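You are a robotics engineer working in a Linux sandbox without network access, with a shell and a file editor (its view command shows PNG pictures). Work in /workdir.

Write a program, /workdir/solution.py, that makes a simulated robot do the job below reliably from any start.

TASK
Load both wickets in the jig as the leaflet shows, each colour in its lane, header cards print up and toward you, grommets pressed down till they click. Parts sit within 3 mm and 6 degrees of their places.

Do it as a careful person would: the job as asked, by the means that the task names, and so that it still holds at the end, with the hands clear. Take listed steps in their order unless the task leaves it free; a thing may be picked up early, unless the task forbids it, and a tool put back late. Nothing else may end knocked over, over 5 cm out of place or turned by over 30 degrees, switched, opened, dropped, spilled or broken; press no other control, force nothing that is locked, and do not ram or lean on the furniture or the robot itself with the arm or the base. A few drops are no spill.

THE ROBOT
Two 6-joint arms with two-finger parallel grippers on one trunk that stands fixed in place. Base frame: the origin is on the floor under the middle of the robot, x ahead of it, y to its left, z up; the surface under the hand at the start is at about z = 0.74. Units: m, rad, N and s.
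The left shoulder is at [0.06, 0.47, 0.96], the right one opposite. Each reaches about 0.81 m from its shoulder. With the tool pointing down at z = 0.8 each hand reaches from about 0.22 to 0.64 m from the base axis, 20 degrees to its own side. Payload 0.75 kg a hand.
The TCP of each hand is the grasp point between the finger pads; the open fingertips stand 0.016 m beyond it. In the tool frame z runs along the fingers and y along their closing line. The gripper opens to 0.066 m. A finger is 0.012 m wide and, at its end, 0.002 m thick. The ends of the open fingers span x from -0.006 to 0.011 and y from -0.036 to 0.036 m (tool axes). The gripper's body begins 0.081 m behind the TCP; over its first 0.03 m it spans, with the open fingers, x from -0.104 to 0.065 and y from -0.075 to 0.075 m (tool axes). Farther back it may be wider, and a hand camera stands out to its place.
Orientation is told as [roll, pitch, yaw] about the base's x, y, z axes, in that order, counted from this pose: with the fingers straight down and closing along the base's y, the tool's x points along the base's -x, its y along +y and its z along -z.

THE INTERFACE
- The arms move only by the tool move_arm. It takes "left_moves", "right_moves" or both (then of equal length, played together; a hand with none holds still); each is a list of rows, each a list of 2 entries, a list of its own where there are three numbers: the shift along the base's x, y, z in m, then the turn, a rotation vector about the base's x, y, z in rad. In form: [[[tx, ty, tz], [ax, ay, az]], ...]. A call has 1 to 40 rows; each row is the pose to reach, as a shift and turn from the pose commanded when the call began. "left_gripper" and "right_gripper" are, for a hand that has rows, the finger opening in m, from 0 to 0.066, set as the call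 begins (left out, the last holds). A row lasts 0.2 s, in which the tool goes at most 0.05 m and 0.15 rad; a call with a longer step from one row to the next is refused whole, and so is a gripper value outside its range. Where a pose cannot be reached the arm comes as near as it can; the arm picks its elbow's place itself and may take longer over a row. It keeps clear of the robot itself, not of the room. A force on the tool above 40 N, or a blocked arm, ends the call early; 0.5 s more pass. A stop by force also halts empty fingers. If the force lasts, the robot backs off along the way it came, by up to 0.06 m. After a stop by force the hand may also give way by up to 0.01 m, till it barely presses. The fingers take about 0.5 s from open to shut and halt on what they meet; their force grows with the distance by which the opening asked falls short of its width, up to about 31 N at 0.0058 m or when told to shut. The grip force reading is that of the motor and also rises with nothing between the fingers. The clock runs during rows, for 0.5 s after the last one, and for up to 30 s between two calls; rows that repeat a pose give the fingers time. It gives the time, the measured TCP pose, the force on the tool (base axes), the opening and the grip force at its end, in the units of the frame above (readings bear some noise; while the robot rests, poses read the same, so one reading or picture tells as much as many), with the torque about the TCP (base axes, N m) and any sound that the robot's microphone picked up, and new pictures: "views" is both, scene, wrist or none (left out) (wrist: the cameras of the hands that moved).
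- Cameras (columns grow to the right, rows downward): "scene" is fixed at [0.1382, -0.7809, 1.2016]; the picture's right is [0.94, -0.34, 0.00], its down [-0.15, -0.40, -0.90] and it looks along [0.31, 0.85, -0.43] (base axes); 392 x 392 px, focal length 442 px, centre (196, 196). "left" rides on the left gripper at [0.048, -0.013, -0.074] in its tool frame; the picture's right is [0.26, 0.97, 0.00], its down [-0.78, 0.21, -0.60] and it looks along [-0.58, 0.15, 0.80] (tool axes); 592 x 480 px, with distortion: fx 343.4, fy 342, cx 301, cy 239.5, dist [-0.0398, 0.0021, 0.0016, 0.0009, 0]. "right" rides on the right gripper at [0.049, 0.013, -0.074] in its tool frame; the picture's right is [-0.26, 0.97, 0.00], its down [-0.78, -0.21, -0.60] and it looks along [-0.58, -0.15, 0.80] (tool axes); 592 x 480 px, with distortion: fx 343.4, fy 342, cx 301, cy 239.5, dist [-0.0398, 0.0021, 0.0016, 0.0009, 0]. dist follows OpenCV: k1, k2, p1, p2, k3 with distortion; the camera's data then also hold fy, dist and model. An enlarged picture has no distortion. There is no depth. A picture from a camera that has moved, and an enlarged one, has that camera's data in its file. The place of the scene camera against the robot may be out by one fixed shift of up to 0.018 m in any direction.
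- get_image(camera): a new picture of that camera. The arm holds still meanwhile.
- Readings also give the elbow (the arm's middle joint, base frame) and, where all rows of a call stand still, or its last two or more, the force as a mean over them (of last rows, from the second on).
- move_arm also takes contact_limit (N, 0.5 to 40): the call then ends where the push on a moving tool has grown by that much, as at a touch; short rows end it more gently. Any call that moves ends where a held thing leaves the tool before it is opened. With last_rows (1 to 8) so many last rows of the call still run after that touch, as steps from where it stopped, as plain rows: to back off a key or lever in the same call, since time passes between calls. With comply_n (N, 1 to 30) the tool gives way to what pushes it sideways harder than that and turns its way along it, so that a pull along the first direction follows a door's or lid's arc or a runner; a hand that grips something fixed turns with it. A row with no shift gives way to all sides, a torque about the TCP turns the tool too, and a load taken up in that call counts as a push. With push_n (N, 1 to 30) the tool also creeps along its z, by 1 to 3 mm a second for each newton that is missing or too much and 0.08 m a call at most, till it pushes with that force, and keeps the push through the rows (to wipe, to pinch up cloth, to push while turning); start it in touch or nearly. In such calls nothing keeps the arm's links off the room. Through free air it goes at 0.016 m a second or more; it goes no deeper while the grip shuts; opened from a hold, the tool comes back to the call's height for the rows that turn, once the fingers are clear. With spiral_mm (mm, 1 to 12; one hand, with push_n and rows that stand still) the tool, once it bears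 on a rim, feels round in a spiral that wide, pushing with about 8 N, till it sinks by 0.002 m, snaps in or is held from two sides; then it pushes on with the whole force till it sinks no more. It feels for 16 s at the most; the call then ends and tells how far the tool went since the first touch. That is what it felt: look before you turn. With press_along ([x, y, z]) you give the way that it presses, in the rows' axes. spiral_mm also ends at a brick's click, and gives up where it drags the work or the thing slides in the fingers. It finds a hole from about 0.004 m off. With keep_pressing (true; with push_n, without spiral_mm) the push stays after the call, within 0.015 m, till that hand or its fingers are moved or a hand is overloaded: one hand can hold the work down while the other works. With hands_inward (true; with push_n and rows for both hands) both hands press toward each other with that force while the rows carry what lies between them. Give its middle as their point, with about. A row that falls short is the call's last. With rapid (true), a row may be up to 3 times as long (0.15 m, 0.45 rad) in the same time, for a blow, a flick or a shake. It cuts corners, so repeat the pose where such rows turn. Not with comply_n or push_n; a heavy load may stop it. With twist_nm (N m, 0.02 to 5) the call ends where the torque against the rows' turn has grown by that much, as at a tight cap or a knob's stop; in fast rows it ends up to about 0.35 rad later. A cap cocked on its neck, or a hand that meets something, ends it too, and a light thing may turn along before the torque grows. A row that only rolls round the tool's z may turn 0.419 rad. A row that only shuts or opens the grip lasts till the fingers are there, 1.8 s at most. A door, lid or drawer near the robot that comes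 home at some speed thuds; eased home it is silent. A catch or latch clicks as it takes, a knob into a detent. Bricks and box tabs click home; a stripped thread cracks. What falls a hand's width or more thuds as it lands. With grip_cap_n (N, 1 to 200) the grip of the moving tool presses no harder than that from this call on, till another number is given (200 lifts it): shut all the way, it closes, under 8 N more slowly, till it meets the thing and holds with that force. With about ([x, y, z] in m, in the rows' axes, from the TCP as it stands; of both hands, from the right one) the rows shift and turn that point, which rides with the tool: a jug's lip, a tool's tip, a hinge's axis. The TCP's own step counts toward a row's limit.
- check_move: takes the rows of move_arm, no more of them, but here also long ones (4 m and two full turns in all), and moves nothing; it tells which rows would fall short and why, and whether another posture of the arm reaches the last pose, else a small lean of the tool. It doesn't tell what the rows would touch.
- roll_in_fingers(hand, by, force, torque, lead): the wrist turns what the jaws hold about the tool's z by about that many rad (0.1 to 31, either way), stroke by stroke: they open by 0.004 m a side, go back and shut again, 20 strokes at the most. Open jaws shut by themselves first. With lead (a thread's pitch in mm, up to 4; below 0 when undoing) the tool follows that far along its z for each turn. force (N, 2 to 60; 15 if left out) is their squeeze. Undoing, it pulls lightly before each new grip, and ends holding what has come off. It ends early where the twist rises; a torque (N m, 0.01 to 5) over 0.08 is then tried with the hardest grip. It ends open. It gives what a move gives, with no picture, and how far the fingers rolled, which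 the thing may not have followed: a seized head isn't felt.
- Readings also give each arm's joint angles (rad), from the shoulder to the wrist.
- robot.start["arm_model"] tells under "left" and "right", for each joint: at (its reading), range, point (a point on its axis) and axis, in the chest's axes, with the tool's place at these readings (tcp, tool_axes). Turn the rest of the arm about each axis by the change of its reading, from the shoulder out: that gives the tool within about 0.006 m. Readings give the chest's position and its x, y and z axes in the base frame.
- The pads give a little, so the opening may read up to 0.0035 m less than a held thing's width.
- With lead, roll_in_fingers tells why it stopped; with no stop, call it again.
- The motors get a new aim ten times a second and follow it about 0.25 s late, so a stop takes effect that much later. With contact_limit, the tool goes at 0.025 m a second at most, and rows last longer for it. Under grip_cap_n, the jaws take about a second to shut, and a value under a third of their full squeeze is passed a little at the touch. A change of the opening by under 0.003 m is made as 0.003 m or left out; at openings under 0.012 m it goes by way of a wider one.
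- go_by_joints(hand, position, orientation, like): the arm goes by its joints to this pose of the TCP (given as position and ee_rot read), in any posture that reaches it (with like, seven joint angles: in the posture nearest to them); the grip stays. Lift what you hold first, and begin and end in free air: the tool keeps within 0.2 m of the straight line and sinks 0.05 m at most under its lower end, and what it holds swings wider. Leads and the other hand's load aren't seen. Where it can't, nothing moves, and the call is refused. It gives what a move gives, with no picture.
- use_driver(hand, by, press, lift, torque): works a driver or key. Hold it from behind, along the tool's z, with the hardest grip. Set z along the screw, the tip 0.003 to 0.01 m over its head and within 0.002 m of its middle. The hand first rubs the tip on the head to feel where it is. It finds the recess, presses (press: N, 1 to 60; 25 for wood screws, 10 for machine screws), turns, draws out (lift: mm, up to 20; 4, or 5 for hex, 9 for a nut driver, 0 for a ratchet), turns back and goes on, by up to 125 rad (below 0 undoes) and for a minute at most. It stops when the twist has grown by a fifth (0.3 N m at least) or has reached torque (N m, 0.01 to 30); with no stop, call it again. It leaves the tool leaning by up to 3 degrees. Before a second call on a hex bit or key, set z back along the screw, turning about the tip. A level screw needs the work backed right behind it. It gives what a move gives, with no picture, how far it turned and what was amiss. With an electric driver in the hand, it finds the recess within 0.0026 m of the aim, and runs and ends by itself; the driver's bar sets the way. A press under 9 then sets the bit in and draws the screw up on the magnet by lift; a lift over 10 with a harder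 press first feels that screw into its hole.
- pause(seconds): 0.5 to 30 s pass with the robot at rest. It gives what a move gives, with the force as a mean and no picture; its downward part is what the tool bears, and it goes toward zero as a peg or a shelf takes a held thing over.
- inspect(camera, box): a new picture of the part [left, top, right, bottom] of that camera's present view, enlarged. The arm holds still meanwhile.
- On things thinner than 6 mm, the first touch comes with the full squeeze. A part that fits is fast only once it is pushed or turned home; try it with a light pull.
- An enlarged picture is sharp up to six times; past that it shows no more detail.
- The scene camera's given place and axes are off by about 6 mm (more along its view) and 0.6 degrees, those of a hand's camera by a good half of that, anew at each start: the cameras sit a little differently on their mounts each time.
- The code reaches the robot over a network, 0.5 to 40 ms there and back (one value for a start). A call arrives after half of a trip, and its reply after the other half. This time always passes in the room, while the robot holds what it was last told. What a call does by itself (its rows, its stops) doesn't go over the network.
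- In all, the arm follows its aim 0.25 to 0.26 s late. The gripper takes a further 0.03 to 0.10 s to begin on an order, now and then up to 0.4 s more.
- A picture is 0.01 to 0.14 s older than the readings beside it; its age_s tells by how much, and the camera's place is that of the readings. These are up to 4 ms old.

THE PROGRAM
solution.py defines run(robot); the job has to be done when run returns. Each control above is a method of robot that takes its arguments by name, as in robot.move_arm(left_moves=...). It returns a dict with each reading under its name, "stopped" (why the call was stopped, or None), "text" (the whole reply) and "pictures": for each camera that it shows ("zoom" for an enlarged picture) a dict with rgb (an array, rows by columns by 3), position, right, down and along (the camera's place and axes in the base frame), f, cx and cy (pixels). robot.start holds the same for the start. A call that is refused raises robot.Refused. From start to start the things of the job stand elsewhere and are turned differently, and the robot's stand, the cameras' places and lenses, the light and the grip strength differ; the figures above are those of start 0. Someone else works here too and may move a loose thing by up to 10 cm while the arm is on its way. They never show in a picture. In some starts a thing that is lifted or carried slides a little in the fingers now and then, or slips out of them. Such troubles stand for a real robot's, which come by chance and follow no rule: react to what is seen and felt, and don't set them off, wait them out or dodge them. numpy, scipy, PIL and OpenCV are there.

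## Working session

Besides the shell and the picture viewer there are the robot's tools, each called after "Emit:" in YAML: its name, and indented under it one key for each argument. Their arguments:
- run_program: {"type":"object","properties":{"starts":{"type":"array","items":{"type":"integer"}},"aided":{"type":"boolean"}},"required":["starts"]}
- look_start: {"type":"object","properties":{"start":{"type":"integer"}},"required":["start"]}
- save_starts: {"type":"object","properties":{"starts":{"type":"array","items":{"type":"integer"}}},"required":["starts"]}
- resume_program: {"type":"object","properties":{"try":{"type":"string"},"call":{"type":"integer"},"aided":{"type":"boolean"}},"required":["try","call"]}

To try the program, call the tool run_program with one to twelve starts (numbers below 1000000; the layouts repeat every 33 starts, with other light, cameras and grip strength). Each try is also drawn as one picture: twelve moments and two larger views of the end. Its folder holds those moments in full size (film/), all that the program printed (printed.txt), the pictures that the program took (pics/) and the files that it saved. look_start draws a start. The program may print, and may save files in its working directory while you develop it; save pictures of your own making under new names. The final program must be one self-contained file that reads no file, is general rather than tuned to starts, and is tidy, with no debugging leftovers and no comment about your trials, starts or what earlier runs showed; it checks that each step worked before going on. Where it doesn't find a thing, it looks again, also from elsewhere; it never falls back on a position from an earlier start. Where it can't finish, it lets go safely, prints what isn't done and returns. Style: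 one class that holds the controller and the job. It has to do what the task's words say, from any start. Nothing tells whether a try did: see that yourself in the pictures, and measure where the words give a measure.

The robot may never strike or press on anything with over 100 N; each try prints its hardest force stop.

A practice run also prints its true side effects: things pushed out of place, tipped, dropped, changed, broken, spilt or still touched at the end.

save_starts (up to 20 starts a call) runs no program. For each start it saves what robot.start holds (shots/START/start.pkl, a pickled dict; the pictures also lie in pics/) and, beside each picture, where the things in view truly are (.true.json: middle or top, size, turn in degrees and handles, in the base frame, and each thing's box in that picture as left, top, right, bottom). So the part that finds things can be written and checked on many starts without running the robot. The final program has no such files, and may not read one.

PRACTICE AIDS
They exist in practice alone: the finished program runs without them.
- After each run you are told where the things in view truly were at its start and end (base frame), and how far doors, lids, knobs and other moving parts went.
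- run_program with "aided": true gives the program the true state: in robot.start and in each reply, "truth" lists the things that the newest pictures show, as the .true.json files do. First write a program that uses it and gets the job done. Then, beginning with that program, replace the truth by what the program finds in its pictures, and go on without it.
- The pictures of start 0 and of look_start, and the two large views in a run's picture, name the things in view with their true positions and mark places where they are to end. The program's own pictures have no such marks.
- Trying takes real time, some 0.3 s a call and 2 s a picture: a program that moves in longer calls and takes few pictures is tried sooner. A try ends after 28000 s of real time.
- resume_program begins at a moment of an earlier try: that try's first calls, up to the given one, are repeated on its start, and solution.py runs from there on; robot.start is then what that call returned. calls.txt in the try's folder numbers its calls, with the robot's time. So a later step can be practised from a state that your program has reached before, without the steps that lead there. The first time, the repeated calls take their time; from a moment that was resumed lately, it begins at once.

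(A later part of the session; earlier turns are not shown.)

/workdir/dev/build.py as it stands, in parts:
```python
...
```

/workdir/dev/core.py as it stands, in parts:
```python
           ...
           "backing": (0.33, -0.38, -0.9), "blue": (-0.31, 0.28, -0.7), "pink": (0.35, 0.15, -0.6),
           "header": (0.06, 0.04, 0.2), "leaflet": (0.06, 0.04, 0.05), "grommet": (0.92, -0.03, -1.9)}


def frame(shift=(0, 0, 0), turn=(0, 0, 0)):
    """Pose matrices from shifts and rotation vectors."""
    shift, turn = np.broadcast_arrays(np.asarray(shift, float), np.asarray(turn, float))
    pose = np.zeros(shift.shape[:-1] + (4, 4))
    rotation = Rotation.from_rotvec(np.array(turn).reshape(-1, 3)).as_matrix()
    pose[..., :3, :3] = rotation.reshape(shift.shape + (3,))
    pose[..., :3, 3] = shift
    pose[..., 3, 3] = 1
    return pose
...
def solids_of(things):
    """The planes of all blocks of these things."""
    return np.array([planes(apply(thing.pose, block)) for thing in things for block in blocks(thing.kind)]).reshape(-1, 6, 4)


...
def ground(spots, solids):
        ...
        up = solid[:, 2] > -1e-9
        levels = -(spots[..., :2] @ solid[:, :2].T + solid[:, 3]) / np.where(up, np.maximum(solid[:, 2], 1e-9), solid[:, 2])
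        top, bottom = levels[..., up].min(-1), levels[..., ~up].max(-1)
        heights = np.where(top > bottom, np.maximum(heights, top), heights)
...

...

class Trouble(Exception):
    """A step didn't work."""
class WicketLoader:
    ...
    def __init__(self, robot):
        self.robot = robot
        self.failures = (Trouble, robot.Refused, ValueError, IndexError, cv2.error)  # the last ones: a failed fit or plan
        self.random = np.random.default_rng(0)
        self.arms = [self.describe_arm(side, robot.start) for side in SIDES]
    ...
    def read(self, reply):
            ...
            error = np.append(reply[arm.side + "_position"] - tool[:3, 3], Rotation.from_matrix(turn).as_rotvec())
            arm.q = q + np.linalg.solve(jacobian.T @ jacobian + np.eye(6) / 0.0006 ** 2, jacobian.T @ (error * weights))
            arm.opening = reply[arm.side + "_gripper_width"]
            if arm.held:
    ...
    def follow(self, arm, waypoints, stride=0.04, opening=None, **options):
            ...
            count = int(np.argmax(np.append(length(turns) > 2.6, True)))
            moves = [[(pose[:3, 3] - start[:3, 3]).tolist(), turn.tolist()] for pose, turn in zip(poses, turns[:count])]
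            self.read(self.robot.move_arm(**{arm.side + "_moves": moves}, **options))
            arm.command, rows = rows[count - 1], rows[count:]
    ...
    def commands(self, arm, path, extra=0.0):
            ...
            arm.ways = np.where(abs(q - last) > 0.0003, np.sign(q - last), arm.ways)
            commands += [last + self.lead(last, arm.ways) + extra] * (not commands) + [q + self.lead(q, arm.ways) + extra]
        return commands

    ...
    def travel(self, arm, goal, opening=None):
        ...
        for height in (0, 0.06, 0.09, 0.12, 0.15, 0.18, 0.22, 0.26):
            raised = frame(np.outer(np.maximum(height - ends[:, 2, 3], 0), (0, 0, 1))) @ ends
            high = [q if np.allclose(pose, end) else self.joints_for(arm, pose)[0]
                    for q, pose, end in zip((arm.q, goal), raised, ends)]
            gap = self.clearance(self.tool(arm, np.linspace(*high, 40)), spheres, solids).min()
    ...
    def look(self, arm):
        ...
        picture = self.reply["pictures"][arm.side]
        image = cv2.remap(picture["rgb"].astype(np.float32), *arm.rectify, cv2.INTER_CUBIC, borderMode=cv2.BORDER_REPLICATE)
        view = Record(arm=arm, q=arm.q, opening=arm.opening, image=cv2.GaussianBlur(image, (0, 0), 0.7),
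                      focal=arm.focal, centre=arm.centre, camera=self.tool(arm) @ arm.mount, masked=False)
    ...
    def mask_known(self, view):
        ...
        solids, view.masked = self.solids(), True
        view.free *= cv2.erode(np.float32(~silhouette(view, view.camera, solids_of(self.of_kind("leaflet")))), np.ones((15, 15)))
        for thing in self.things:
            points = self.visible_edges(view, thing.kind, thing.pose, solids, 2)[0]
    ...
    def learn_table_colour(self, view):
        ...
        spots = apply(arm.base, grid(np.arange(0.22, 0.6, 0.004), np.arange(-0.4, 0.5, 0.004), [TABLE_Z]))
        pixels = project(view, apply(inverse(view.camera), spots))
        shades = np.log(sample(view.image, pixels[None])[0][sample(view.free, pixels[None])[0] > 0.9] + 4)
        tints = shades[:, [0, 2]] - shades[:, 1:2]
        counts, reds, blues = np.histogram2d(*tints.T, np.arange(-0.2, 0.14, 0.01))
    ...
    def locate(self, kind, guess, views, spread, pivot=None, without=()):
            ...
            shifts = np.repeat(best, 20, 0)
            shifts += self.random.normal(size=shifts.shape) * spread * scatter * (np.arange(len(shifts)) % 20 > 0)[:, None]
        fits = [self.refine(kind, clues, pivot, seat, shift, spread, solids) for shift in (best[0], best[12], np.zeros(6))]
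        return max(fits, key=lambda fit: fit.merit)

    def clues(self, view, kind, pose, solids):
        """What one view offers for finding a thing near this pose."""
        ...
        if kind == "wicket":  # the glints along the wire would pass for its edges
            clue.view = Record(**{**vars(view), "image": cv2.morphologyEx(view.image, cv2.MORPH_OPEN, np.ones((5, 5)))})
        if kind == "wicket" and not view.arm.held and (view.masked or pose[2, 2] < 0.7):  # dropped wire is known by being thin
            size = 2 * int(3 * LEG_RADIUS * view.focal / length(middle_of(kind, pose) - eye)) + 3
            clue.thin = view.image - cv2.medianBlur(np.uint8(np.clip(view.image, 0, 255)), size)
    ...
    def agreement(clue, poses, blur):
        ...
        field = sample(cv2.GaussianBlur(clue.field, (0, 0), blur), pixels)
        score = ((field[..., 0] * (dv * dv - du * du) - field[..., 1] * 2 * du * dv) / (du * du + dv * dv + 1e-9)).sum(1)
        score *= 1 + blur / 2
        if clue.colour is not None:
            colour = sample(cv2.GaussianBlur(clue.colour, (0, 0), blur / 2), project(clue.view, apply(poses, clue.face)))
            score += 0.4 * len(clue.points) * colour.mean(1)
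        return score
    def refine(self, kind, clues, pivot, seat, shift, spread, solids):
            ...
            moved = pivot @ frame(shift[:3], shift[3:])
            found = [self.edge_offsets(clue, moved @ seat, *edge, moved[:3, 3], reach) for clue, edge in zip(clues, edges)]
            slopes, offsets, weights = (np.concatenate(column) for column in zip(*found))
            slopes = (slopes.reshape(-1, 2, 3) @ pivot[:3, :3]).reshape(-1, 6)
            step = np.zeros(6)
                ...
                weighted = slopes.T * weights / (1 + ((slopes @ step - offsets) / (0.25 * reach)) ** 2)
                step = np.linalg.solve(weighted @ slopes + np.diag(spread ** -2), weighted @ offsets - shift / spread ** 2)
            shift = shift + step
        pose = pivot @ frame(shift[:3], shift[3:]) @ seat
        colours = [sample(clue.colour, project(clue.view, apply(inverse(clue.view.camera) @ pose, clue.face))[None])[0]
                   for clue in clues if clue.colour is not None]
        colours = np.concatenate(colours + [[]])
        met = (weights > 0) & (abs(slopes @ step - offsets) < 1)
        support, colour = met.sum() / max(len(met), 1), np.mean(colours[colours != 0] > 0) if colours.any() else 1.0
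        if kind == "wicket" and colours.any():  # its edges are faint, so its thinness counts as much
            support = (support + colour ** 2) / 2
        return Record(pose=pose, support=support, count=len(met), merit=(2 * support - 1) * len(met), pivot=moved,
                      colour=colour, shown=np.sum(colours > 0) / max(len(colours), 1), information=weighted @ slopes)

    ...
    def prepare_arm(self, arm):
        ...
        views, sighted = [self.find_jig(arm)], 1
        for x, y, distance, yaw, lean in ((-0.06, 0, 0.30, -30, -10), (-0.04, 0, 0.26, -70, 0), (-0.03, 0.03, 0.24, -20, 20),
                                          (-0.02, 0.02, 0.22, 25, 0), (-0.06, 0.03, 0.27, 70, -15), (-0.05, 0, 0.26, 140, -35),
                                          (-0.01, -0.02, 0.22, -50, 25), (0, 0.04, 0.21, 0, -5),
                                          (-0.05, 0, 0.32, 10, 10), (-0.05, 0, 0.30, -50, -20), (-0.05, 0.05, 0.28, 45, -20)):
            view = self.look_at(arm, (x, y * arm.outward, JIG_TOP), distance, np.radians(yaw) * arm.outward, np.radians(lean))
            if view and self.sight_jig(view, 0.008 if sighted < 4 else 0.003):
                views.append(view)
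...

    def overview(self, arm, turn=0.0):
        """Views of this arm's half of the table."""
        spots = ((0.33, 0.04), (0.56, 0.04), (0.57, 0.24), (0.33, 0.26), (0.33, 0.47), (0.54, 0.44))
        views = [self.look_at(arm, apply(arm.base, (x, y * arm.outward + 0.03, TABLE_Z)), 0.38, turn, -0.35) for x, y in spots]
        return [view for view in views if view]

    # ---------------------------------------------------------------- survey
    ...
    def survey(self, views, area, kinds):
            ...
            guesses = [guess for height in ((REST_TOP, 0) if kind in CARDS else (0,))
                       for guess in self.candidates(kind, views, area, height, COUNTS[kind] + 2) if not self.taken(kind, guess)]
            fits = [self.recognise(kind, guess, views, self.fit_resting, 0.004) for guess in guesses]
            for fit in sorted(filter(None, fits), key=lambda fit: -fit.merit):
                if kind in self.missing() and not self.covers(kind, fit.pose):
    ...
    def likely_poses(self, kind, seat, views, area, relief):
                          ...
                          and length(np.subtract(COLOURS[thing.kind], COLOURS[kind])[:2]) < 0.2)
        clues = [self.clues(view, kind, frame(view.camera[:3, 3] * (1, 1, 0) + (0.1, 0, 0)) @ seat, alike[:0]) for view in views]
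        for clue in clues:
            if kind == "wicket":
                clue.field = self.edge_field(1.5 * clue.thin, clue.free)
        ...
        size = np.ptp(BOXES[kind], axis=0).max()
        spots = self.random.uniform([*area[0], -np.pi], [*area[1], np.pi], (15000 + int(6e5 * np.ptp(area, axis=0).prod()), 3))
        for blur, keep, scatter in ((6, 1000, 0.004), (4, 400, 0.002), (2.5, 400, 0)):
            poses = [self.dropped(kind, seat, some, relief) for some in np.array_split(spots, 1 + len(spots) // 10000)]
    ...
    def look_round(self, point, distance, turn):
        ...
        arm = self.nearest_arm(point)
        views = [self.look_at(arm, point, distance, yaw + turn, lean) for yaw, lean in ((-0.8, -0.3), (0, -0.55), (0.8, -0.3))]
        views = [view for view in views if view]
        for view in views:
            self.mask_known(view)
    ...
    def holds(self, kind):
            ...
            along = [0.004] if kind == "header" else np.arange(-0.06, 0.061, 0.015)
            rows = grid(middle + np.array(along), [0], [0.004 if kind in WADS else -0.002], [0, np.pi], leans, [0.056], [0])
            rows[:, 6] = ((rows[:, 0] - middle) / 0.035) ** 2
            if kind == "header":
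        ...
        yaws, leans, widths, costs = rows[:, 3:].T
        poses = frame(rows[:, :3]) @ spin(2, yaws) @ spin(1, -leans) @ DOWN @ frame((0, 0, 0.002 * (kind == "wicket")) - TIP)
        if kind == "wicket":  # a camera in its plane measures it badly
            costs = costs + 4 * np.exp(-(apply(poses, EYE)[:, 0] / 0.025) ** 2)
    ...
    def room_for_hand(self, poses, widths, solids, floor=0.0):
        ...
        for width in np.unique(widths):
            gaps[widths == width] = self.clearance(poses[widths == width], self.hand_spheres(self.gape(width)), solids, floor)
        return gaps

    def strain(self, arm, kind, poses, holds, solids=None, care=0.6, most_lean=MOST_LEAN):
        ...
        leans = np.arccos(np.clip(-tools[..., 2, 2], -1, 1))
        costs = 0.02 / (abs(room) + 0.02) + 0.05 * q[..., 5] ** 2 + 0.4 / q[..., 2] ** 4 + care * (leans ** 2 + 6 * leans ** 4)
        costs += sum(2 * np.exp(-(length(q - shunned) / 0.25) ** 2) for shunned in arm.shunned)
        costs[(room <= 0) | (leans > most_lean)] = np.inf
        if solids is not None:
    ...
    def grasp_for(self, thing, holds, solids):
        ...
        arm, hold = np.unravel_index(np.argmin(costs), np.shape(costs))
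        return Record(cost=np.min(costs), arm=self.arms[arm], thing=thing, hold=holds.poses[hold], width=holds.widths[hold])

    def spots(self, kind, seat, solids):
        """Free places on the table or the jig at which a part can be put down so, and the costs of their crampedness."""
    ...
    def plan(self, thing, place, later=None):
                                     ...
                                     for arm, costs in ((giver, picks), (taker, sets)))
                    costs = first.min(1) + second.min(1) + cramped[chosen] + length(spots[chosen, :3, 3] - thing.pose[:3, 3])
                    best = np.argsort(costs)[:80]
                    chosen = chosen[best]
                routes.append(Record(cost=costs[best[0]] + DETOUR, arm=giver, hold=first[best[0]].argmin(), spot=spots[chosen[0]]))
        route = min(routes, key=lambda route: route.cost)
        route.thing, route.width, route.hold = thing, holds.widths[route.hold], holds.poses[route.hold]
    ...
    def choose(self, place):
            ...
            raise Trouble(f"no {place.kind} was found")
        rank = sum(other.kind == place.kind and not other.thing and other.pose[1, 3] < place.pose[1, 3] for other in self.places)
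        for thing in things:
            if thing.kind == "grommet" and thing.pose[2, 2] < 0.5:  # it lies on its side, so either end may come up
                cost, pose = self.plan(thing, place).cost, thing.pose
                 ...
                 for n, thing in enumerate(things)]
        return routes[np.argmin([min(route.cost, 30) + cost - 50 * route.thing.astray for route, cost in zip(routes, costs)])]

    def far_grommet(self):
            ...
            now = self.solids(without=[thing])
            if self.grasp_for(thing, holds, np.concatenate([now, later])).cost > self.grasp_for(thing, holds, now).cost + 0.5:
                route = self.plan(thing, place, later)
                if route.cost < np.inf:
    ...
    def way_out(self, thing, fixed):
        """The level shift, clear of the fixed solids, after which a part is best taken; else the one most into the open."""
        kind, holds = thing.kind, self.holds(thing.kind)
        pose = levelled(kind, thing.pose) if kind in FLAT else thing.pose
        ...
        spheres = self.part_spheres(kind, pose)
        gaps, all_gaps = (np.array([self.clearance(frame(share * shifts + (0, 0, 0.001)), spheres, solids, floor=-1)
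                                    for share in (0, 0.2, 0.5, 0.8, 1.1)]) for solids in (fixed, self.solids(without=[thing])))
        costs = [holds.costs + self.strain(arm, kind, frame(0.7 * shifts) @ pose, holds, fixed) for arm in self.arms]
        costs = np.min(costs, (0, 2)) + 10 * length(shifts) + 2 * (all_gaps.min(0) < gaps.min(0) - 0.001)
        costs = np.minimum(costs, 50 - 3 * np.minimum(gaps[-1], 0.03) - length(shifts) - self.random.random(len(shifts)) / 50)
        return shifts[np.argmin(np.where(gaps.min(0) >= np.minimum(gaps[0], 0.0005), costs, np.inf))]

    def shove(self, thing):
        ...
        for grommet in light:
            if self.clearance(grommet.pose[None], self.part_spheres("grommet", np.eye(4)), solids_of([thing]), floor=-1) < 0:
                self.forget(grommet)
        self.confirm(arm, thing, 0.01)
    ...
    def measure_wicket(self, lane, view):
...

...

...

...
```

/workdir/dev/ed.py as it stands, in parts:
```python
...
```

```bash
cd /workdir && cp dev/core.py dev/core_before_tidy.py && cat > dev/tidy.py <<'EOF'
import sys; sys.path.insert(0,'/workdir/dev')
from ed import *
R=[
('''    return np.array([planes(apply(thing.pose, block)) for thing in things for block in blocks(thing.kind)]).reshape(-1, 6, 4)
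''','''    solids = [planes(apply(thing.pose, block)) for thing in things for block in blocks(thing.kind)]
    return np.array(solids).reshape(-1, 6, 4)
'''),
('''        levels = -(spots[..., :2] @ solid[:, :2].T + solid[:, 3]) / np.where(up, np.maximum(solid[:, 2], 1e-9), solid[:, 2])
''','''        slopes = np.where(up, np.maximum(solid[:, 2], 1e-9), solid[:, 2])
        levels = -(spots[..., :2] @ solid[:, :2].T + solid[:, 3]) / slopes
'''),
('''        self.failures = (Trouble, robot.Refused, ValueError, IndexError, cv2.error)  # the last ones: a failed fit or plan
''','''        # A fit or a plan that has nothing to go on ends in one of the last three.
        self.failures = (Trouble, robot.Refused, ValueError, IndexError, cv2.error)
'''),
('''            arm.q = q + np.linalg.solve(jacobian.T @ jacobian + np.eye(6) / 0.0006 ** 2, jacobian.T @ (error * weights))
''','''            information = jacobian.T @ jacobian + np.eye(6) / 0.0006 ** 2
            arm.q = q + np.linalg.solve(information, jacobian.T @ (error * weights))
'''),
('''            moves = [[(pose[:3, 3] - start[:3, 3]).tolist(), turn.tolist()] for pose, turn in zip(poses, turns[:count])]
''','''            moves = np.stack([poses[:, :3, 3] - start[:3, 3], turns], 1)[:count].tolist()
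'''),
('''            commands += [last + self.lead(last, arm.ways) + extra] * (not commands) + [q + self.lead(q, arm.ways) + extra]
''','''            commands += [stop + self.lead(stop, arm.ways) + extra for stop in ((q,) if commands else (last, q))]
'''),
('''            raised = frame(np.outer(np.maximum(height - ends[:, 2, 3], 0), (0, 0, 1))) @ ends
''','''            lifted = frame(np.outer(np.maximum(height - ends[:, 2, 3], 0), (0, 0, 1))) @ ends
'''),
('zip((arm.q, goal), raised, ends)]','zip((arm.q, goal), lifted, ends)]'),
('''        image = cv2.remap(picture["rgb"].astype(np.float32), *arm.rectify, cv2.INTER_CUBIC, borderMode=cv2.BORDER_REPLICATE)
''','''        image = cv2.remap(np.float32(picture["rgb"]), *arm.rectify, cv2.INTER_CUBIC, borderMode=cv2.BORDER_REPLICATE)
'''),
('''        view.free *= cv2.erode(np.float32(~silhouette(view, view.camera, solids_of(self.of_kind("leaflet")))), np.ones((15, 15)))
''','''        leaflet = silhouette(view, view.camera, solids_of(self.of_kind("leaflet")))
        view.free *= cv2.erode(np.float32(~leaflet), np.ones((15, 15)))
'''),
('''            shifts += self.random.normal(size=shifts.shape) * spread * scatter * (np.arange(len(shifts)) % 20 > 0)[:, None]
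        fits = [self.refine(kind, clues, pivot, seat, shift, spread, solids) for shift in (best[0], best[12], np.zeros(6))]
''','''            shifts += self.random.normal(size=shifts.shape) * spread * scatter
            shifts[::20] = best
        starts = (best[0], best[12], np.zeros(6))
        fits = [self.refine(kind, clues, pivot, seat, shift, spread, solids) for shift in starts]
'''),
('''            clue.view = Record(**{**vars(view), "image": cv2.morphologyEx(view.image, cv2.MORPH_OPEN, np.ones((5, 5)))})
        if kind == "wicket" and not view.arm.held and (view.masked or pose[2, 2] < 0.7):  # dropped wire is known by being thin
''','''            clue.view = Record(**vars(view))
            clue.view.image = cv2.morphologyEx(view.image, cv2.MORPH_OPEN, np.ones((5, 5)))
        if kind == "wicket" and not view.arm.held and (view.masked or pose[2, 2] < 0.7):
            # Dropped wire is known by being thin.
'''),
('''        score = ((field[..., 0] * (dv * dv - du * du) - field[..., 1] * 2 * du * dv) / (du * du + dv * dv + 1e-9)).sum(1)
        score *= 1 + blur / 2
        if clue.colour is not None:
            colour = sample(cv2.GaussianBlur(clue.colour, (0, 0), blur / 2), project(clue.view, apply(poses, clue.face)))
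''','''        match = (field[..., 0] * (dv * dv - du * du) - field[..., 1] * 2 * du * dv) / (du * du + dv * dv + 1e-9)
        score = match.sum(1) * (1 + blur / 2)
        if clue.colour is not None:
            face = project(clue.view, apply(poses, clue.face))
            colour = sample(cv2.GaussianBlur(clue.colour, (0, 0), blur / 2), face)
'''),
('''            found = [self.edge_offsets(clue, moved @ seat, *edge, moved[:3, 3], reach) for clue, edge in zip(clues, edges)]
''','''            found = [self.edge_offsets(clue, moved @ seat, *edge, moved[:3, 3], reach)
                     for clue, edge in zip(clues, edges)]
'''),
('''                step = np.linalg.solve(weighted @ slopes + np.diag(spread ** -2), weighted @ offsets - shift / spread ** 2)
''','''                information = weighted @ slopes
                step = np.linalg.solve(information + np.diag(spread ** -2), weighted @ offsets - shift / spread ** 2)
'''),
('''        colours = [sample(clue.colour, project(clue.view, apply(inverse(clue.view.camera) @ pose, clue.face))[None])[0]
''','''        colours = [values_at(clue.view, clue.colour, apply(pose, clue.face))
'''),
('''        support, colour = met.sum() / max(len(met), 1), np.mean(colours[colours != 0] > 0) if colours.any() else 1.0
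''','''        support = met.sum() / max(len(met), 1)
        colour = np.mean(colours[colours != 0] > 0) if colours.any() else 1.0
'''),
('''shown=np.sum(colours > 0) / max(len(colours), 1), information=weighted @ slopes)''','''shown=np.sum(colours > 0) / max(len(colours), 1), information=information)'''),
('''class Trouble(Exception):''','''def values_at(view, image, points):
    """The values of an image that is laid out like a view, where the view shows these points."""
    return sample(image, project(view, apply(inverse(view.camera), points))[None])[0]


class Trouble(Exception):'''),
('''        pixels = project(view, apply(inverse(view.camera), spots))
        shades = np.log(sample(view.image, pixels[None])[0][sample(view.free, pixels[None])[0] > 0.9] + 4)
''','''        shades = np.log(values_at(view, view.image, spots)[values_at(view, view.free, spots) > 0.9] + 4)
'''),
('''        for x, y, distance, yaw, lean in ((-0.06, 0, 0.30, -30, -10), (-0.04, 0, 0.26, -70, 0), (-0.03, 0.03, 0.24, -20, 20),
                                          (-0.02, 0.02, 0.22, 25, 0), (-0.06, 0.03, 0.27, 70, -15), (-0.05, 0, 0.26, 140, -35),
                                          (-0.01, -0.02, 0.22, -50, 25), (0, 0.04, 0.21, 0, -5),
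                                          (-0.05, 0, 0.32, 10, 10), (-0.05, 0, 0.30, -50, -20), (-0.05, 0.05, 0.28, 45, -20)):
            view = self.look_at(arm, (x, y * arm.outward, JIG_TOP), distance, np.radians(yaw) * arm.outward, np.radians(lean))
''','''        for x, y, distance, yaw, lean in JIG_VIEWS:
            target = (x, y * arm.outward, JIG_TOP)
            view = self.look_at(arm, target, distance, np.radians(yaw) * arm.outward, np.radians(lean))
'''),
('''           "header": (0.06, 0.04, 0.2), "leaflet": (0.06, 0.04, 0.05), "grommet": (0.92, -0.03, -1.9)}
''','''           "header": (0.06, 0.04, 0.2), "leaflet": (0.06, 0.04, 0.05), "grommet": (0.92, -0.03, -1.9)}

# ---- Where the cameras look; y and yaw count toward the arm's own side ----
# For the calibration: x and y on the jig, the distance, and the hand's yaw and lean in degrees.
JIG_VIEWS = ((-0.06, 0, 0.30, -30, -10), (-0.04, 0, 0.26, -70, 0), (-0.03, 0.03, 0.24, -20, 20),
             (-0.02, 0.02, 0.22, 25, 0), (-0.06, 0.03, 0.27, 70, -15), (-0.05, 0, 0.26, 140, -35),
             (-0.01, -0.02, 0.22, -50, 25), (0, 0.04, 0.21, 0, -5), (-0.05, 0, 0.32, 10, 10),
             (-0.05, 0, 0.30, -50, -20), (-0.05, 0.05, 0.28, 45, -20))
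# For the survey: x and y in the robot's base frame.
TABLE_VIEWS = ((0.33, 0.04), (0.56, 0.04), (0.57, 0.24), (0.33, 0.26), (0.33, 0.47), (0.54, 0.44))
'''),
('''    def overview(self, arm, turn=0.0):
        """Views of this arm's half of the table."""
        spots = ((0.33, 0.04), (0.56, 0.04), (0.57, 0.24), (0.33, 0.26), (0.33, 0.47), (0.54, 0.44))
        views = [self.look_at(arm, apply(arm.base, (x, y * arm.outward + 0.03, TABLE_Z)), 0.38, turn, -0.35) for x, y in spots]
        return [view for view in views if view]
''','''    def overview(self, arm):
        """Views of this arm's half of the table."""
        spots = apply(arm.base, [(x, y * arm.outward + 0.03, TABLE_Z) for x, y in TABLE_VIEWS])
        views = [self.look_at(arm, spot, 0.38, 0, -0.35) for spot in spots]
        return [view for view in views if view]
'''),
('''                       for guess in self.candidates(kind, views, area, height, COUNTS[kind] + 2) if not self.taken(kind, guess)]
''','''                       for guess in self.candidates(kind, views, area, height, COUNTS[kind] + 2)
                       if not self.taken(kind, guess)]
'''),
('''        clues = [self.clues(view, kind, frame(view.camera[:3, 3] * (1, 1, 0) + (0.1, 0, 0)) @ seat, alike[:0]) for view in views]
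''','''        clues = [self.clues(view, kind, frame(view.camera[:3, 3] * (1, 1, 0) + (0.1, 0, 0)) @ seat, alike[:0])
                 for view in views]
'''),
('''        spots = self.random.uniform([*area[0], -np.pi], [*area[1], np.pi], (15000 + int(6e5 * np.ptp(area, axis=0).prod()), 3))
''','''        count = 15000 + int(6e5 * np.ptp(area, axis=0).prod())
        spots = self.random.uniform([*area[0], -np.pi], [*area[1], np.pi], (count, 3))
'''),
('''        views = [self.look_at(arm, point, distance, yaw + turn, lean) for yaw, lean in ((-0.8, -0.3), (0, -0.55), (0.8, -0.3))]
''','''        views = [self.look_at(arm, point, distance, yaw + turn, lean)
                 for yaw, lean in ((-0.8, -0.3), (0, -0.55), (0.8, -0.3))]
'''),
('''            rows = grid(middle + np.array(along), [0], [0.004 if kind in WADS else -0.002], [0, np.pi], leans, [0.056], [0])
''','''            height = 0.004 if kind in WADS else -0.002
            rows = grid(middle + np.array(along), [0], [height], [0, np.pi], leans, [0.056], [0])
'''),
('''        poses = frame(rows[:, :3]) @ spin(2, yaws) @ spin(1, -leans) @ DOWN @ frame((0, 0, 0.002 * (kind == "wicket")) - TIP)
''','''        pinch = TIP - (0, 0, 0.002 * (kind == "wicket"))
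        poses = frame(rows[:, :3]) @ spin(2, yaws) @ spin(1, -leans) @ DOWN @ frame(-pinch)
'''),
('''            gaps[widths == width] = self.clearance(poses[widths == width], self.hand_spheres(self.gape(width)), solids, floor)
''','''            alike = widths == width
            gaps[alike] = self.clearance(poses[alike], self.hand_spheres(self.gape(width)), solids, floor)
'''),
('''        costs = 0.02 / (abs(room) + 0.02) + 0.05 * q[..., 5] ** 2 + 0.4 / q[..., 2] ** 4 + care * (leans ** 2 + 6 * leans ** 4)
''','''        costs = 0.02 / (abs(room) + 0.02) + 0.05 * q[..., 5] ** 2 + 0.4 / q[..., 2] ** 4
        costs += care * (leans ** 2 + 6 * leans ** 4)
'''),
('''        return Record(cost=np.min(costs), arm=self.arms[arm], thing=thing, hold=holds.poses[hold], width=holds.widths[hold])
''','''        return Record(cost=np.min(costs), arm=self.arms[arm], thing=thing,
                      hold=holds.poses[hold], width=holds.widths[hold])
'''),
('''                    costs = first.min(1) + second.min(1) + cramped[chosen] + length(spots[chosen, :3, 3] - thing.pose[:3, 3])
''','''                    costs = first.min(1) + second.min(1) + cramped[chosen]
                    costs += length(spots[chosen, :3, 3] - thing.pose[:3, 3])
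'''),
('''                routes.append(Record(cost=costs[best[0]] + DETOUR, arm=giver, hold=first[best[0]].argmin(), spot=spots[chosen[0]]))
''','''                hold = first[best[0]].argmin()
                routes.append(Record(cost=costs[best[0]] + DETOUR, arm=giver, hold=hold, spot=spots[chosen[0]]))
'''),
('''        rank = sum(other.kind == place.kind and not other.thing and other.pose[1, 3] < place.pose[1, 3] for other in self.places)
''','''        rank = sum(other.kind == place.kind and not other.thing and other.pose[1, 3] < place.pose[1, 3]
                   for other in self.places)
'''),
('''        return routes[np.argmin([min(route.cost, 30) + cost - 50 * route.thing.astray for route, cost in zip(routes, costs)])]
''','''        costs = [cost + min(route.cost, 30) - 50 * route.thing.astray for route, cost in zip(routes, costs)]
        return routes[np.argmin(costs)]
'''),
('''            if self.grasp_for(thing, holds, np.concatenate([now, later])).cost > self.grasp_for(thing, holds, now).cost + 0.5:
''','''            then = np.concatenate([now, later])
            if self.grasp_for(thing, holds, then).cost > self.grasp_for(thing, holds, now).cost + 0.5:
'''),
('''        gaps, all_gaps = (np.array([self.clearance(frame(share * shifts + (0, 0, 0.001)), spheres, solids, floor=-1)
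                                    for share in (0, 0.2, 0.5, 0.8, 1.1)]) for solids in (fixed, self.solids(without=[thing])))
''','''        stages = [frame(share * shifts + (0, 0, 0.001)) for share in (0, 0.2, 0.5, 0.8, 1.1)]
        gaps, all_gaps = (np.array([self.clearance(stage, spheres, solids, floor=-1) for stage in stages])
                          for solids in (fixed, self.solids(without=[thing])))
'''),
('''        costs = np.minimum(costs, 50 - 3 * np.minimum(gaps[-1], 0.03) - length(shifts) - self.random.random(len(shifts)) / 50)
''','''        openness = 3 * np.minimum(gaps[-1], 0.03) + length(shifts) + self.random.random(len(shifts)) / 50
        costs = np.minimum(costs, 50 - openness)
'''),
('''        """The level shift, clear of the fixed solids, after which a part is best taken; else the one most into the open."""
''','''        """The level shift, clear of the fixed solids, after which a part is best taken; else one into the open."""
'''),
('''            if self.clearance(grommet.pose[None], self.part_spheres("grommet", np.eye(4)), solids_of([thing]), floor=-1) < 0:
''','''            spheres = self.part_spheres("grommet", np.eye(4))
            if self.clearance(grommet.pose[None], spheres, solids_of([thing]), floor=-1) < 0:
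'''),
('''            fit = self.locate("jig", np.eye(4), [view], (0.001, 0.001, 0.0007, 0.002, 0.002, 0.003), mouth, self.of_kind("jig"))
''','''            spread = (0.001, 0.001, 0.0007, 0.002, 0.002, 0.003)
            fit = self.locate("jig", np.eye(4), [view], spread, mouth, self.of_kind("jig"))
'''),
('''        guess = lane.wicket.pose
        fit = self.locate("wicket", guess, lane.views, (0.0007, 0.0005, 0.0007, 0.02, 0.04, 0.02), guess, [lane.wicket])
''','''        guess, spread = lane.wicket.pose, (0.0007, 0.0005, 0.0007, 0.02, 0.04, 0.02)
        fit = self.locate("wicket", guess, lane.views, spread, guess, [lane.wicket])
'''),
('''        for ahead, aside, turn in [(0, 0, 0), (0, 0, 0), *turned, (1, 0, 0), (-1, 0, 0), (0, 1, 0), (0, -1, 0), (2, 0, 0), (-2, 0, 0)]:
''','''        shifted = [(1, 0, 0), (-1, 0, 0), (0, 1, 0), (0, -1, 0), (2, 0, 0), (-2, 0, 0)]
        for ahead, aside, turn in [(0, 0, 0), (0, 0, 0), *turned, *shifted]:
'''),
('''            spots = LABEL[0] + (0, y, 0) + grid(np.linspace(0.1, 0.9, 5), np.linspace(0.1, 0.9, 9), [0]) * (LABEL[1] - LABEL[0])
            return sum(sample(self.likeness(view, "blue") - self.likeness(view, "pink"),
                              project(view, apply(inverse(view.camera), spots))[None]).sum() for view in views)
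''','''            shares = grid(np.linspace(0.1, 0.9, 5), np.linspace(0.1, 0.9, 9), [0])
            spots = LABEL[0] + shares * (LABEL[1] - LABEL[0]) + (0, y, 0)
            return sum(values_at(view, self.likeness(view, "blue") - self.likeness(view, "pink"), spots).sum()
                       for view in views)
'''),
('''                self.places.append(Record(kind=kind, lane=lane, pose=frame((0, lane.y + leg, height)), thing=None, tries=0))
''','''                pose = frame((0, lane.y + leg, height))
                self.places.append(Record(kind=kind, lane=lane, pose=pose, thing=None, tries=0))
'''),
('''        costs = np.array([pick + self.strain(arm, kind, spots, holds, solids, 0.2, 1.3) for arm, pick in zip(self.arms, picks)])
''','''        costs = np.array([pick + self.strain(arm, kind, spots, holds, solids, 0.2, 1.3)
                          for arm, pick in zip(self.arms, picks)])
'''),
('''        if place.tries == 3 or self.misfit(thing, place) < 0.0025 and thing.snapped == (thing.kind == "grommet"):
''','''        home = self.misfit(thing, place) < 0.0025 and thing.snapped == (thing.kind == "grommet")
        if home or place.tries == 3:
'''),
]
for a,b in R: rep(a,b)
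save()
EOF
python dev/tidy.py && awk 'length>120 {print FNR": "$0}' dev/core.py; cat dev/harness.py | head -120; cat dev/e7.py
```

```text
1818 lines
490:         """Lifts or lowers the tool by the shoulder alone, so that the shoulder's friction can't throw it off sideways."""
1255:         """Free places on the table or the jig at which a part can be put down so, and the costs of their crampedness."""


# ======================= DEV HARNESS =======================
import pickle, time, traceback, sys
np.set_printoptions(precision=4, suppress=True, linewidth=200)
class Tap:
    """logs all calls; pictures are stored in the run's pics folder anyway"""
    def __init__(s, robot):
        s._r = robot; s.start = robot.start; s.Refused = robot.Refused; s.log = [('start', {}, s.strip(robot.start))]
    def strip(s, r):
        d = dict(r); d['pictures'] = {k: {a: b for a, b in p.items() if a != 'rgb'} for k, p in r.get('pictures', {}).items()}
        return d
    def __getattr__(s, name):
        f = getattr(s._r, name)
        def g(**k):
            try: r = f(**k)
            except s.Refused as e:
                s.log.append((name, k, {'refused': str(e)})); print('REFUSED', name, e); raise
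            s.log.append((name, k, s.strip(r)))
            if r.get('stopped'): print('  [%d] STOPPED' % (len(s.log) - 1), r['stopped'])
            odd = [x[:120] for x in r.get('text', '').split('\n') if x and not x.startswith(('left', 'right', 'chest', 'time', 'truth', 'stopped', 'stops so far', 'force stops', 'taken', 'heard: snap'))]
            if odd: print('  [%d] TEXT' % (len(s.log) - 1), odd)
            return r
        return g
def draw(view, kind, pose, solids=np.zeros((0, 6, 4)), im=None, col=(0, 255, 0)):
    if im is None: im = np.ascontiguousarray(np.clip(view.image * (0.6 + 0.4 * view.free[..., None]), 0, 255).astype('u1'))
    P, D = WicketLoader.visible_edges(view, kind, pose, solids, 5)
    for u in project(view, apply(inverse(view.camera) @ pose, P)):
        if abs(u).max() < 2000: cv2.circle(im, (int(u[0] + .5), int(u[1] + .5)), 0, col, -1)
    return im
def desc(r):
    h=r.hold; x=-h[:3,0]; tip=apply(h,TIP)
    yaw=np.degrees(np.arctan2(-h[0,1],h[1,1])); lean=np.degrees(np.arcsin(x[2]))
    return '%s %s c%.1f y%.0f l%.0f at(%.0f,%.0f,%.0f)%s'%(r.thing.kind[:4],r.arm.side[0],r.cost,yaw,lean,*(tip*1e3),'' if r.spot is None else ' VIA(%.0f,%.0f,%.0f,%.0f)'%(*(r.spot[:3,3]*1e3),np.degrees(heading(r.spot))))
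def six(T):
    d=twist(T); return '(%.1f %.1f %.1f|%.1f %.1f %.1f)'%(*(d[:3]*1e3),*np.degrees(d[3:]))
class Dev(WicketLoader):
    verbose = True
    fits = None
    def n(s): return len(s.robot.log) - 1
    def look(s, arm):
        v = super().look(arm); v.n = s.n(); return v
    def locate(s, kind, guess, views, spread, *a, **k):
        t = time.time(); f = super().locate(kind, guess, views, spread, *a, **k)
        if s.fits is None: s.fits = []
        s.fits.append(dict(kind=kind, guess=guess, pose=f.pose, support=f.support, views=[(v.n, v.arm.side, v.camera.copy(), v.focal, v.centre) for v in views]))
        if s.verbose:
            print('  [%d] #%d %s %s s%.2f n%d c%.1f %s' % (s.n(), len(s.fits) - 1, sys._getframe(1).f_code.co_name[:9], kind[:4], f.support, f.count, f.colour, six(inverse(guess) @ f.pose)))
        return f
    def truth_of(s, thing):
        if getattr(s, 'slot', None) is None: s.slot = inverse(s.arms[0].base)[:3, 3]; s.slot = np.array([0.48 if s.slot[0] < 0.505 else 0.53, round(s.slot[1] / 0.05) * 0.05, 0.74])
        key = {'holder': 'holder', 'leaflet': 'leaflet', 'rest': 'rest'}.get(thing.kind, thing.kind)
        c = s.slot + middle_of(thing.kind, thing.pose)
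        for l in s.robot.log[::-1]:
            if l[2].get('pictures'):
                T = [t for t in l[2].get('truth') or [] if key in t['name']]
                if T:
                    t = min(T, key=lambda t: length(c - t['centre'])); return 'true%s y%.0f t%.0f' % (((t['centre'] - c) * 1e3).round(), t['yaw'] + 90, t['tilt'])
                return ''
        return ''
    def add(s, kind, pose, astray=False):
        t = super().add(kind, pose, astray)
        if astray: print('  [%d] FOUND' % s.n(), kind, (middle_of(kind, pose) * 1e3).round(), 'y%.0f t%.0f' % (np.degrees(heading(pose)), np.degrees(np.arccos(pose[2, 2]))), s.truth_of(t))
        return t
    def best_fit(s, kind, views, area):
        t = time.time(); n = len(s.fits or []); f = super().best_fit(kind, views, area)
        print('  [%d] best_fit %s %.0fs #%d' % (s.n(), kind, time.time() - t, n), ' '.join('%.2f' % f['support'] for f in s.fits[n:]), '-> %.2f' % f.support if f else '')
        s.extra = getattr(s, 'extra', None) or []
        s.extra.append(dict(kind=kind, area=area, views=[(v.n, v.arm.side, v.q, v.opening) for v in views], things=[dict(vars(t)) for t in s.things], places=[(p.kind, p.pose) for p in s.places if not p.thing],
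                            arms=[{k: getattr(a, k) for k in ('base', 'offsets', 'mount', 'table_colour')} for a in s.arms]))
        return f
    def fill(s, place):
        s.verbose = place.kind in VERBOSE; s.at = [p is place for p in s.places].index(True)
        return super().fill(place)
    def travel(s, arm, goal, opening=None):
        drops = s.__dict__.setdefault('drops', {k: list(v) for k, v in globals().get('DROPS', {}).items()}); at = getattr(s, 'at', None)
        if arm.held and drops.get(at):
            share = drops[at].pop(0); follow = s.follow
            def cut(arm, wp, stride, opening):
                wp = np.array(wp); path = np.vstack([np.linspace(a, b, 20) for a, b in zip(wp, wp[1:])])
                d = np.cumsum(np.append(0, length(np.diff(s.tool(arm, path)[:, :2, 3], axis=0)) + 1e-5))
                follow(arm, list(path[:max(2, np.searchsorted(d, share * d[-1]))][::5]), stride)
            s.follow = cut
            try: super().travel(arm, goal, opening)
            finally: del s.follow
            print('  [%d] DROP' % s.n(), arm.held.kind, (middle_of(arm.held.kind, arm.held.pose) * 1e3).round())
            s.set_fingers(arm, min(arm.opening + 0.012, OPEN)); s.set_fingers(arm, 0)
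            raise Trouble('dropped')
        super().travel(arm, goal, opening)
    def grasp(s, r):
        print('[%d] PICK' % s.n(), desc(r) if hasattr(r, 'spot') else 'AGAIN ' + r.thing.kind); return super().grasp(r)
    def shows_print(s, view, header):
        r = super().shows_print(view, header)
        spots = grid(np.linspace(-0.016, -0.012, 5), np.linspace(-0.018, 0.018, 73), [BOXES["header"][1, 2]])
        pixels = project(view, apply(inverse(view.camera) @ header.pose, spots)).reshape(5, -1, 2)
        shades = np.log(sample(view.image, pixels)[..., 0] + 4)
        print("  [%d] PRINT %.3f %.2f" % (s.n(), np.percentile(abs(shades - cv2.blur(shades, (9, 1))), 60), sample(view.free, pixels).mean()))
        if globals().get('FLIP') and not getattr(s, 'flipped', 0): s.flipped = 1; return False
        return r
    def put_down(s, arm, spot):
        print('  [%d] put_down' % s.n(), six(spot)); super().put_down(arm, spot)
    def shove(s, thing):
        p = thing.pose; print('[%d] SHOVE' % s.n()); super().shove(thing); print('  [%d] shoved' % s.n(), six(inverse(p) @ thing.pose))
    def seat(s, arm, place):
        t = arm.held; super().seat(arm, place); f = s.fits[-1]
        print('  [%d] seated' % s.n(), ((middle_of(t.kind, t.pose) - middle_of(t.kind, place.pose)) * 1e3).round(1), 's%.2f' % f['support'], s.truth_of(t), 'snap' * t.snapped)
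    def thread(s, arm, mouth):
        n = s.n(); super().thread(arm, mouth)
        print('  [%d] thread x%d (%.1f %.1f %.1f)' % (s.n(), s.n() - n, *((arm.held.pose - mouth)[:3, 3] * 1e3)))
    def lower(s, arm, pose):
        n = s.n(); super().lower(arm, pose)
        if s.verbose: print('  [%d] lower x%d (%.1f %.1f %.1f)' % (s.n(), s.n() - n, *((arm.held.pose - pose)[:3, 3] * 1e3)), s.reply[arm.side + '_wrist_force'])
    def follow(s, arm, *a, **k):
        super().follow(arm, *a, **k); who = sys._getframe(1).f_code.co_name
        if s.verbose and who == 'press' or who == 'shove': print('  [%d] %s' % (s.n(), who), ((arm.held.pose[:3, 3] if arm.held else apply(s.tool(arm), TIP)) * 1e3).round(1), s.reply[arm.side + '_wrist_force'])
    def read(s, reply):
        r = super().read(reply)
        if sys._getframe(1).f_code.co_name == 'shove': print('  [%d] shove' % s.n(), (apply(s.tool(s.active), TIP) * 1e3).round(1), s.reply[s.active.side + '_wrist_force'])
        return r
    def set_fingers(s, arm, o, *a):
VERBOSE = ()
FLIP = True
class Enough(BaseException): pass
def experiment(job):
    job.verbose = False; old = job.recover; job.patience = 25
    r = np.random.default_rng(int(1e4 * abs(job.robot.start['left_position'][0])))
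    job.drops = {int(r.integers(0, 2)): [r.uniform(.1, .9)], int(r.integers(2, 8)): [r.uniform(.1, .9)], int(r.integers(10, 14)): [r.uniform(.1, .9)]}
    def recover():
        if sum('SHOVE' in x or x.startswith('Trouble') for x in LINES) > 16: raise Enough
        old()
    job.recover = recover
    with suppress(Enough): job.run()
    job.robot.get_image(camera='scene')
```

```bash
cd /workdir && python - <<'EOF'
import sys; sys.path.insert(0,'/workdir/dev')
from ed import *
rep('''"""Lifts or lowers the tool by the shoulder alone, so that the shoulder's friction can't throw it off sideways."""''','''"""Lifts or lowers the tool by the shoulder alone, whose friction then can't throw it off sideways."""''')
rep('''"""Free places on the table or the jig at which a part can be put down so, and the costs of their crampedness."""''','''"""Free spots on the table or the jig where a part can be put down so, and costs for the cramped ones."""''')
save()
EOF
python dev/build.py && python -c "import solution; print('ok')"
```

```text
1818 lines
built 1818 lines
ok
```

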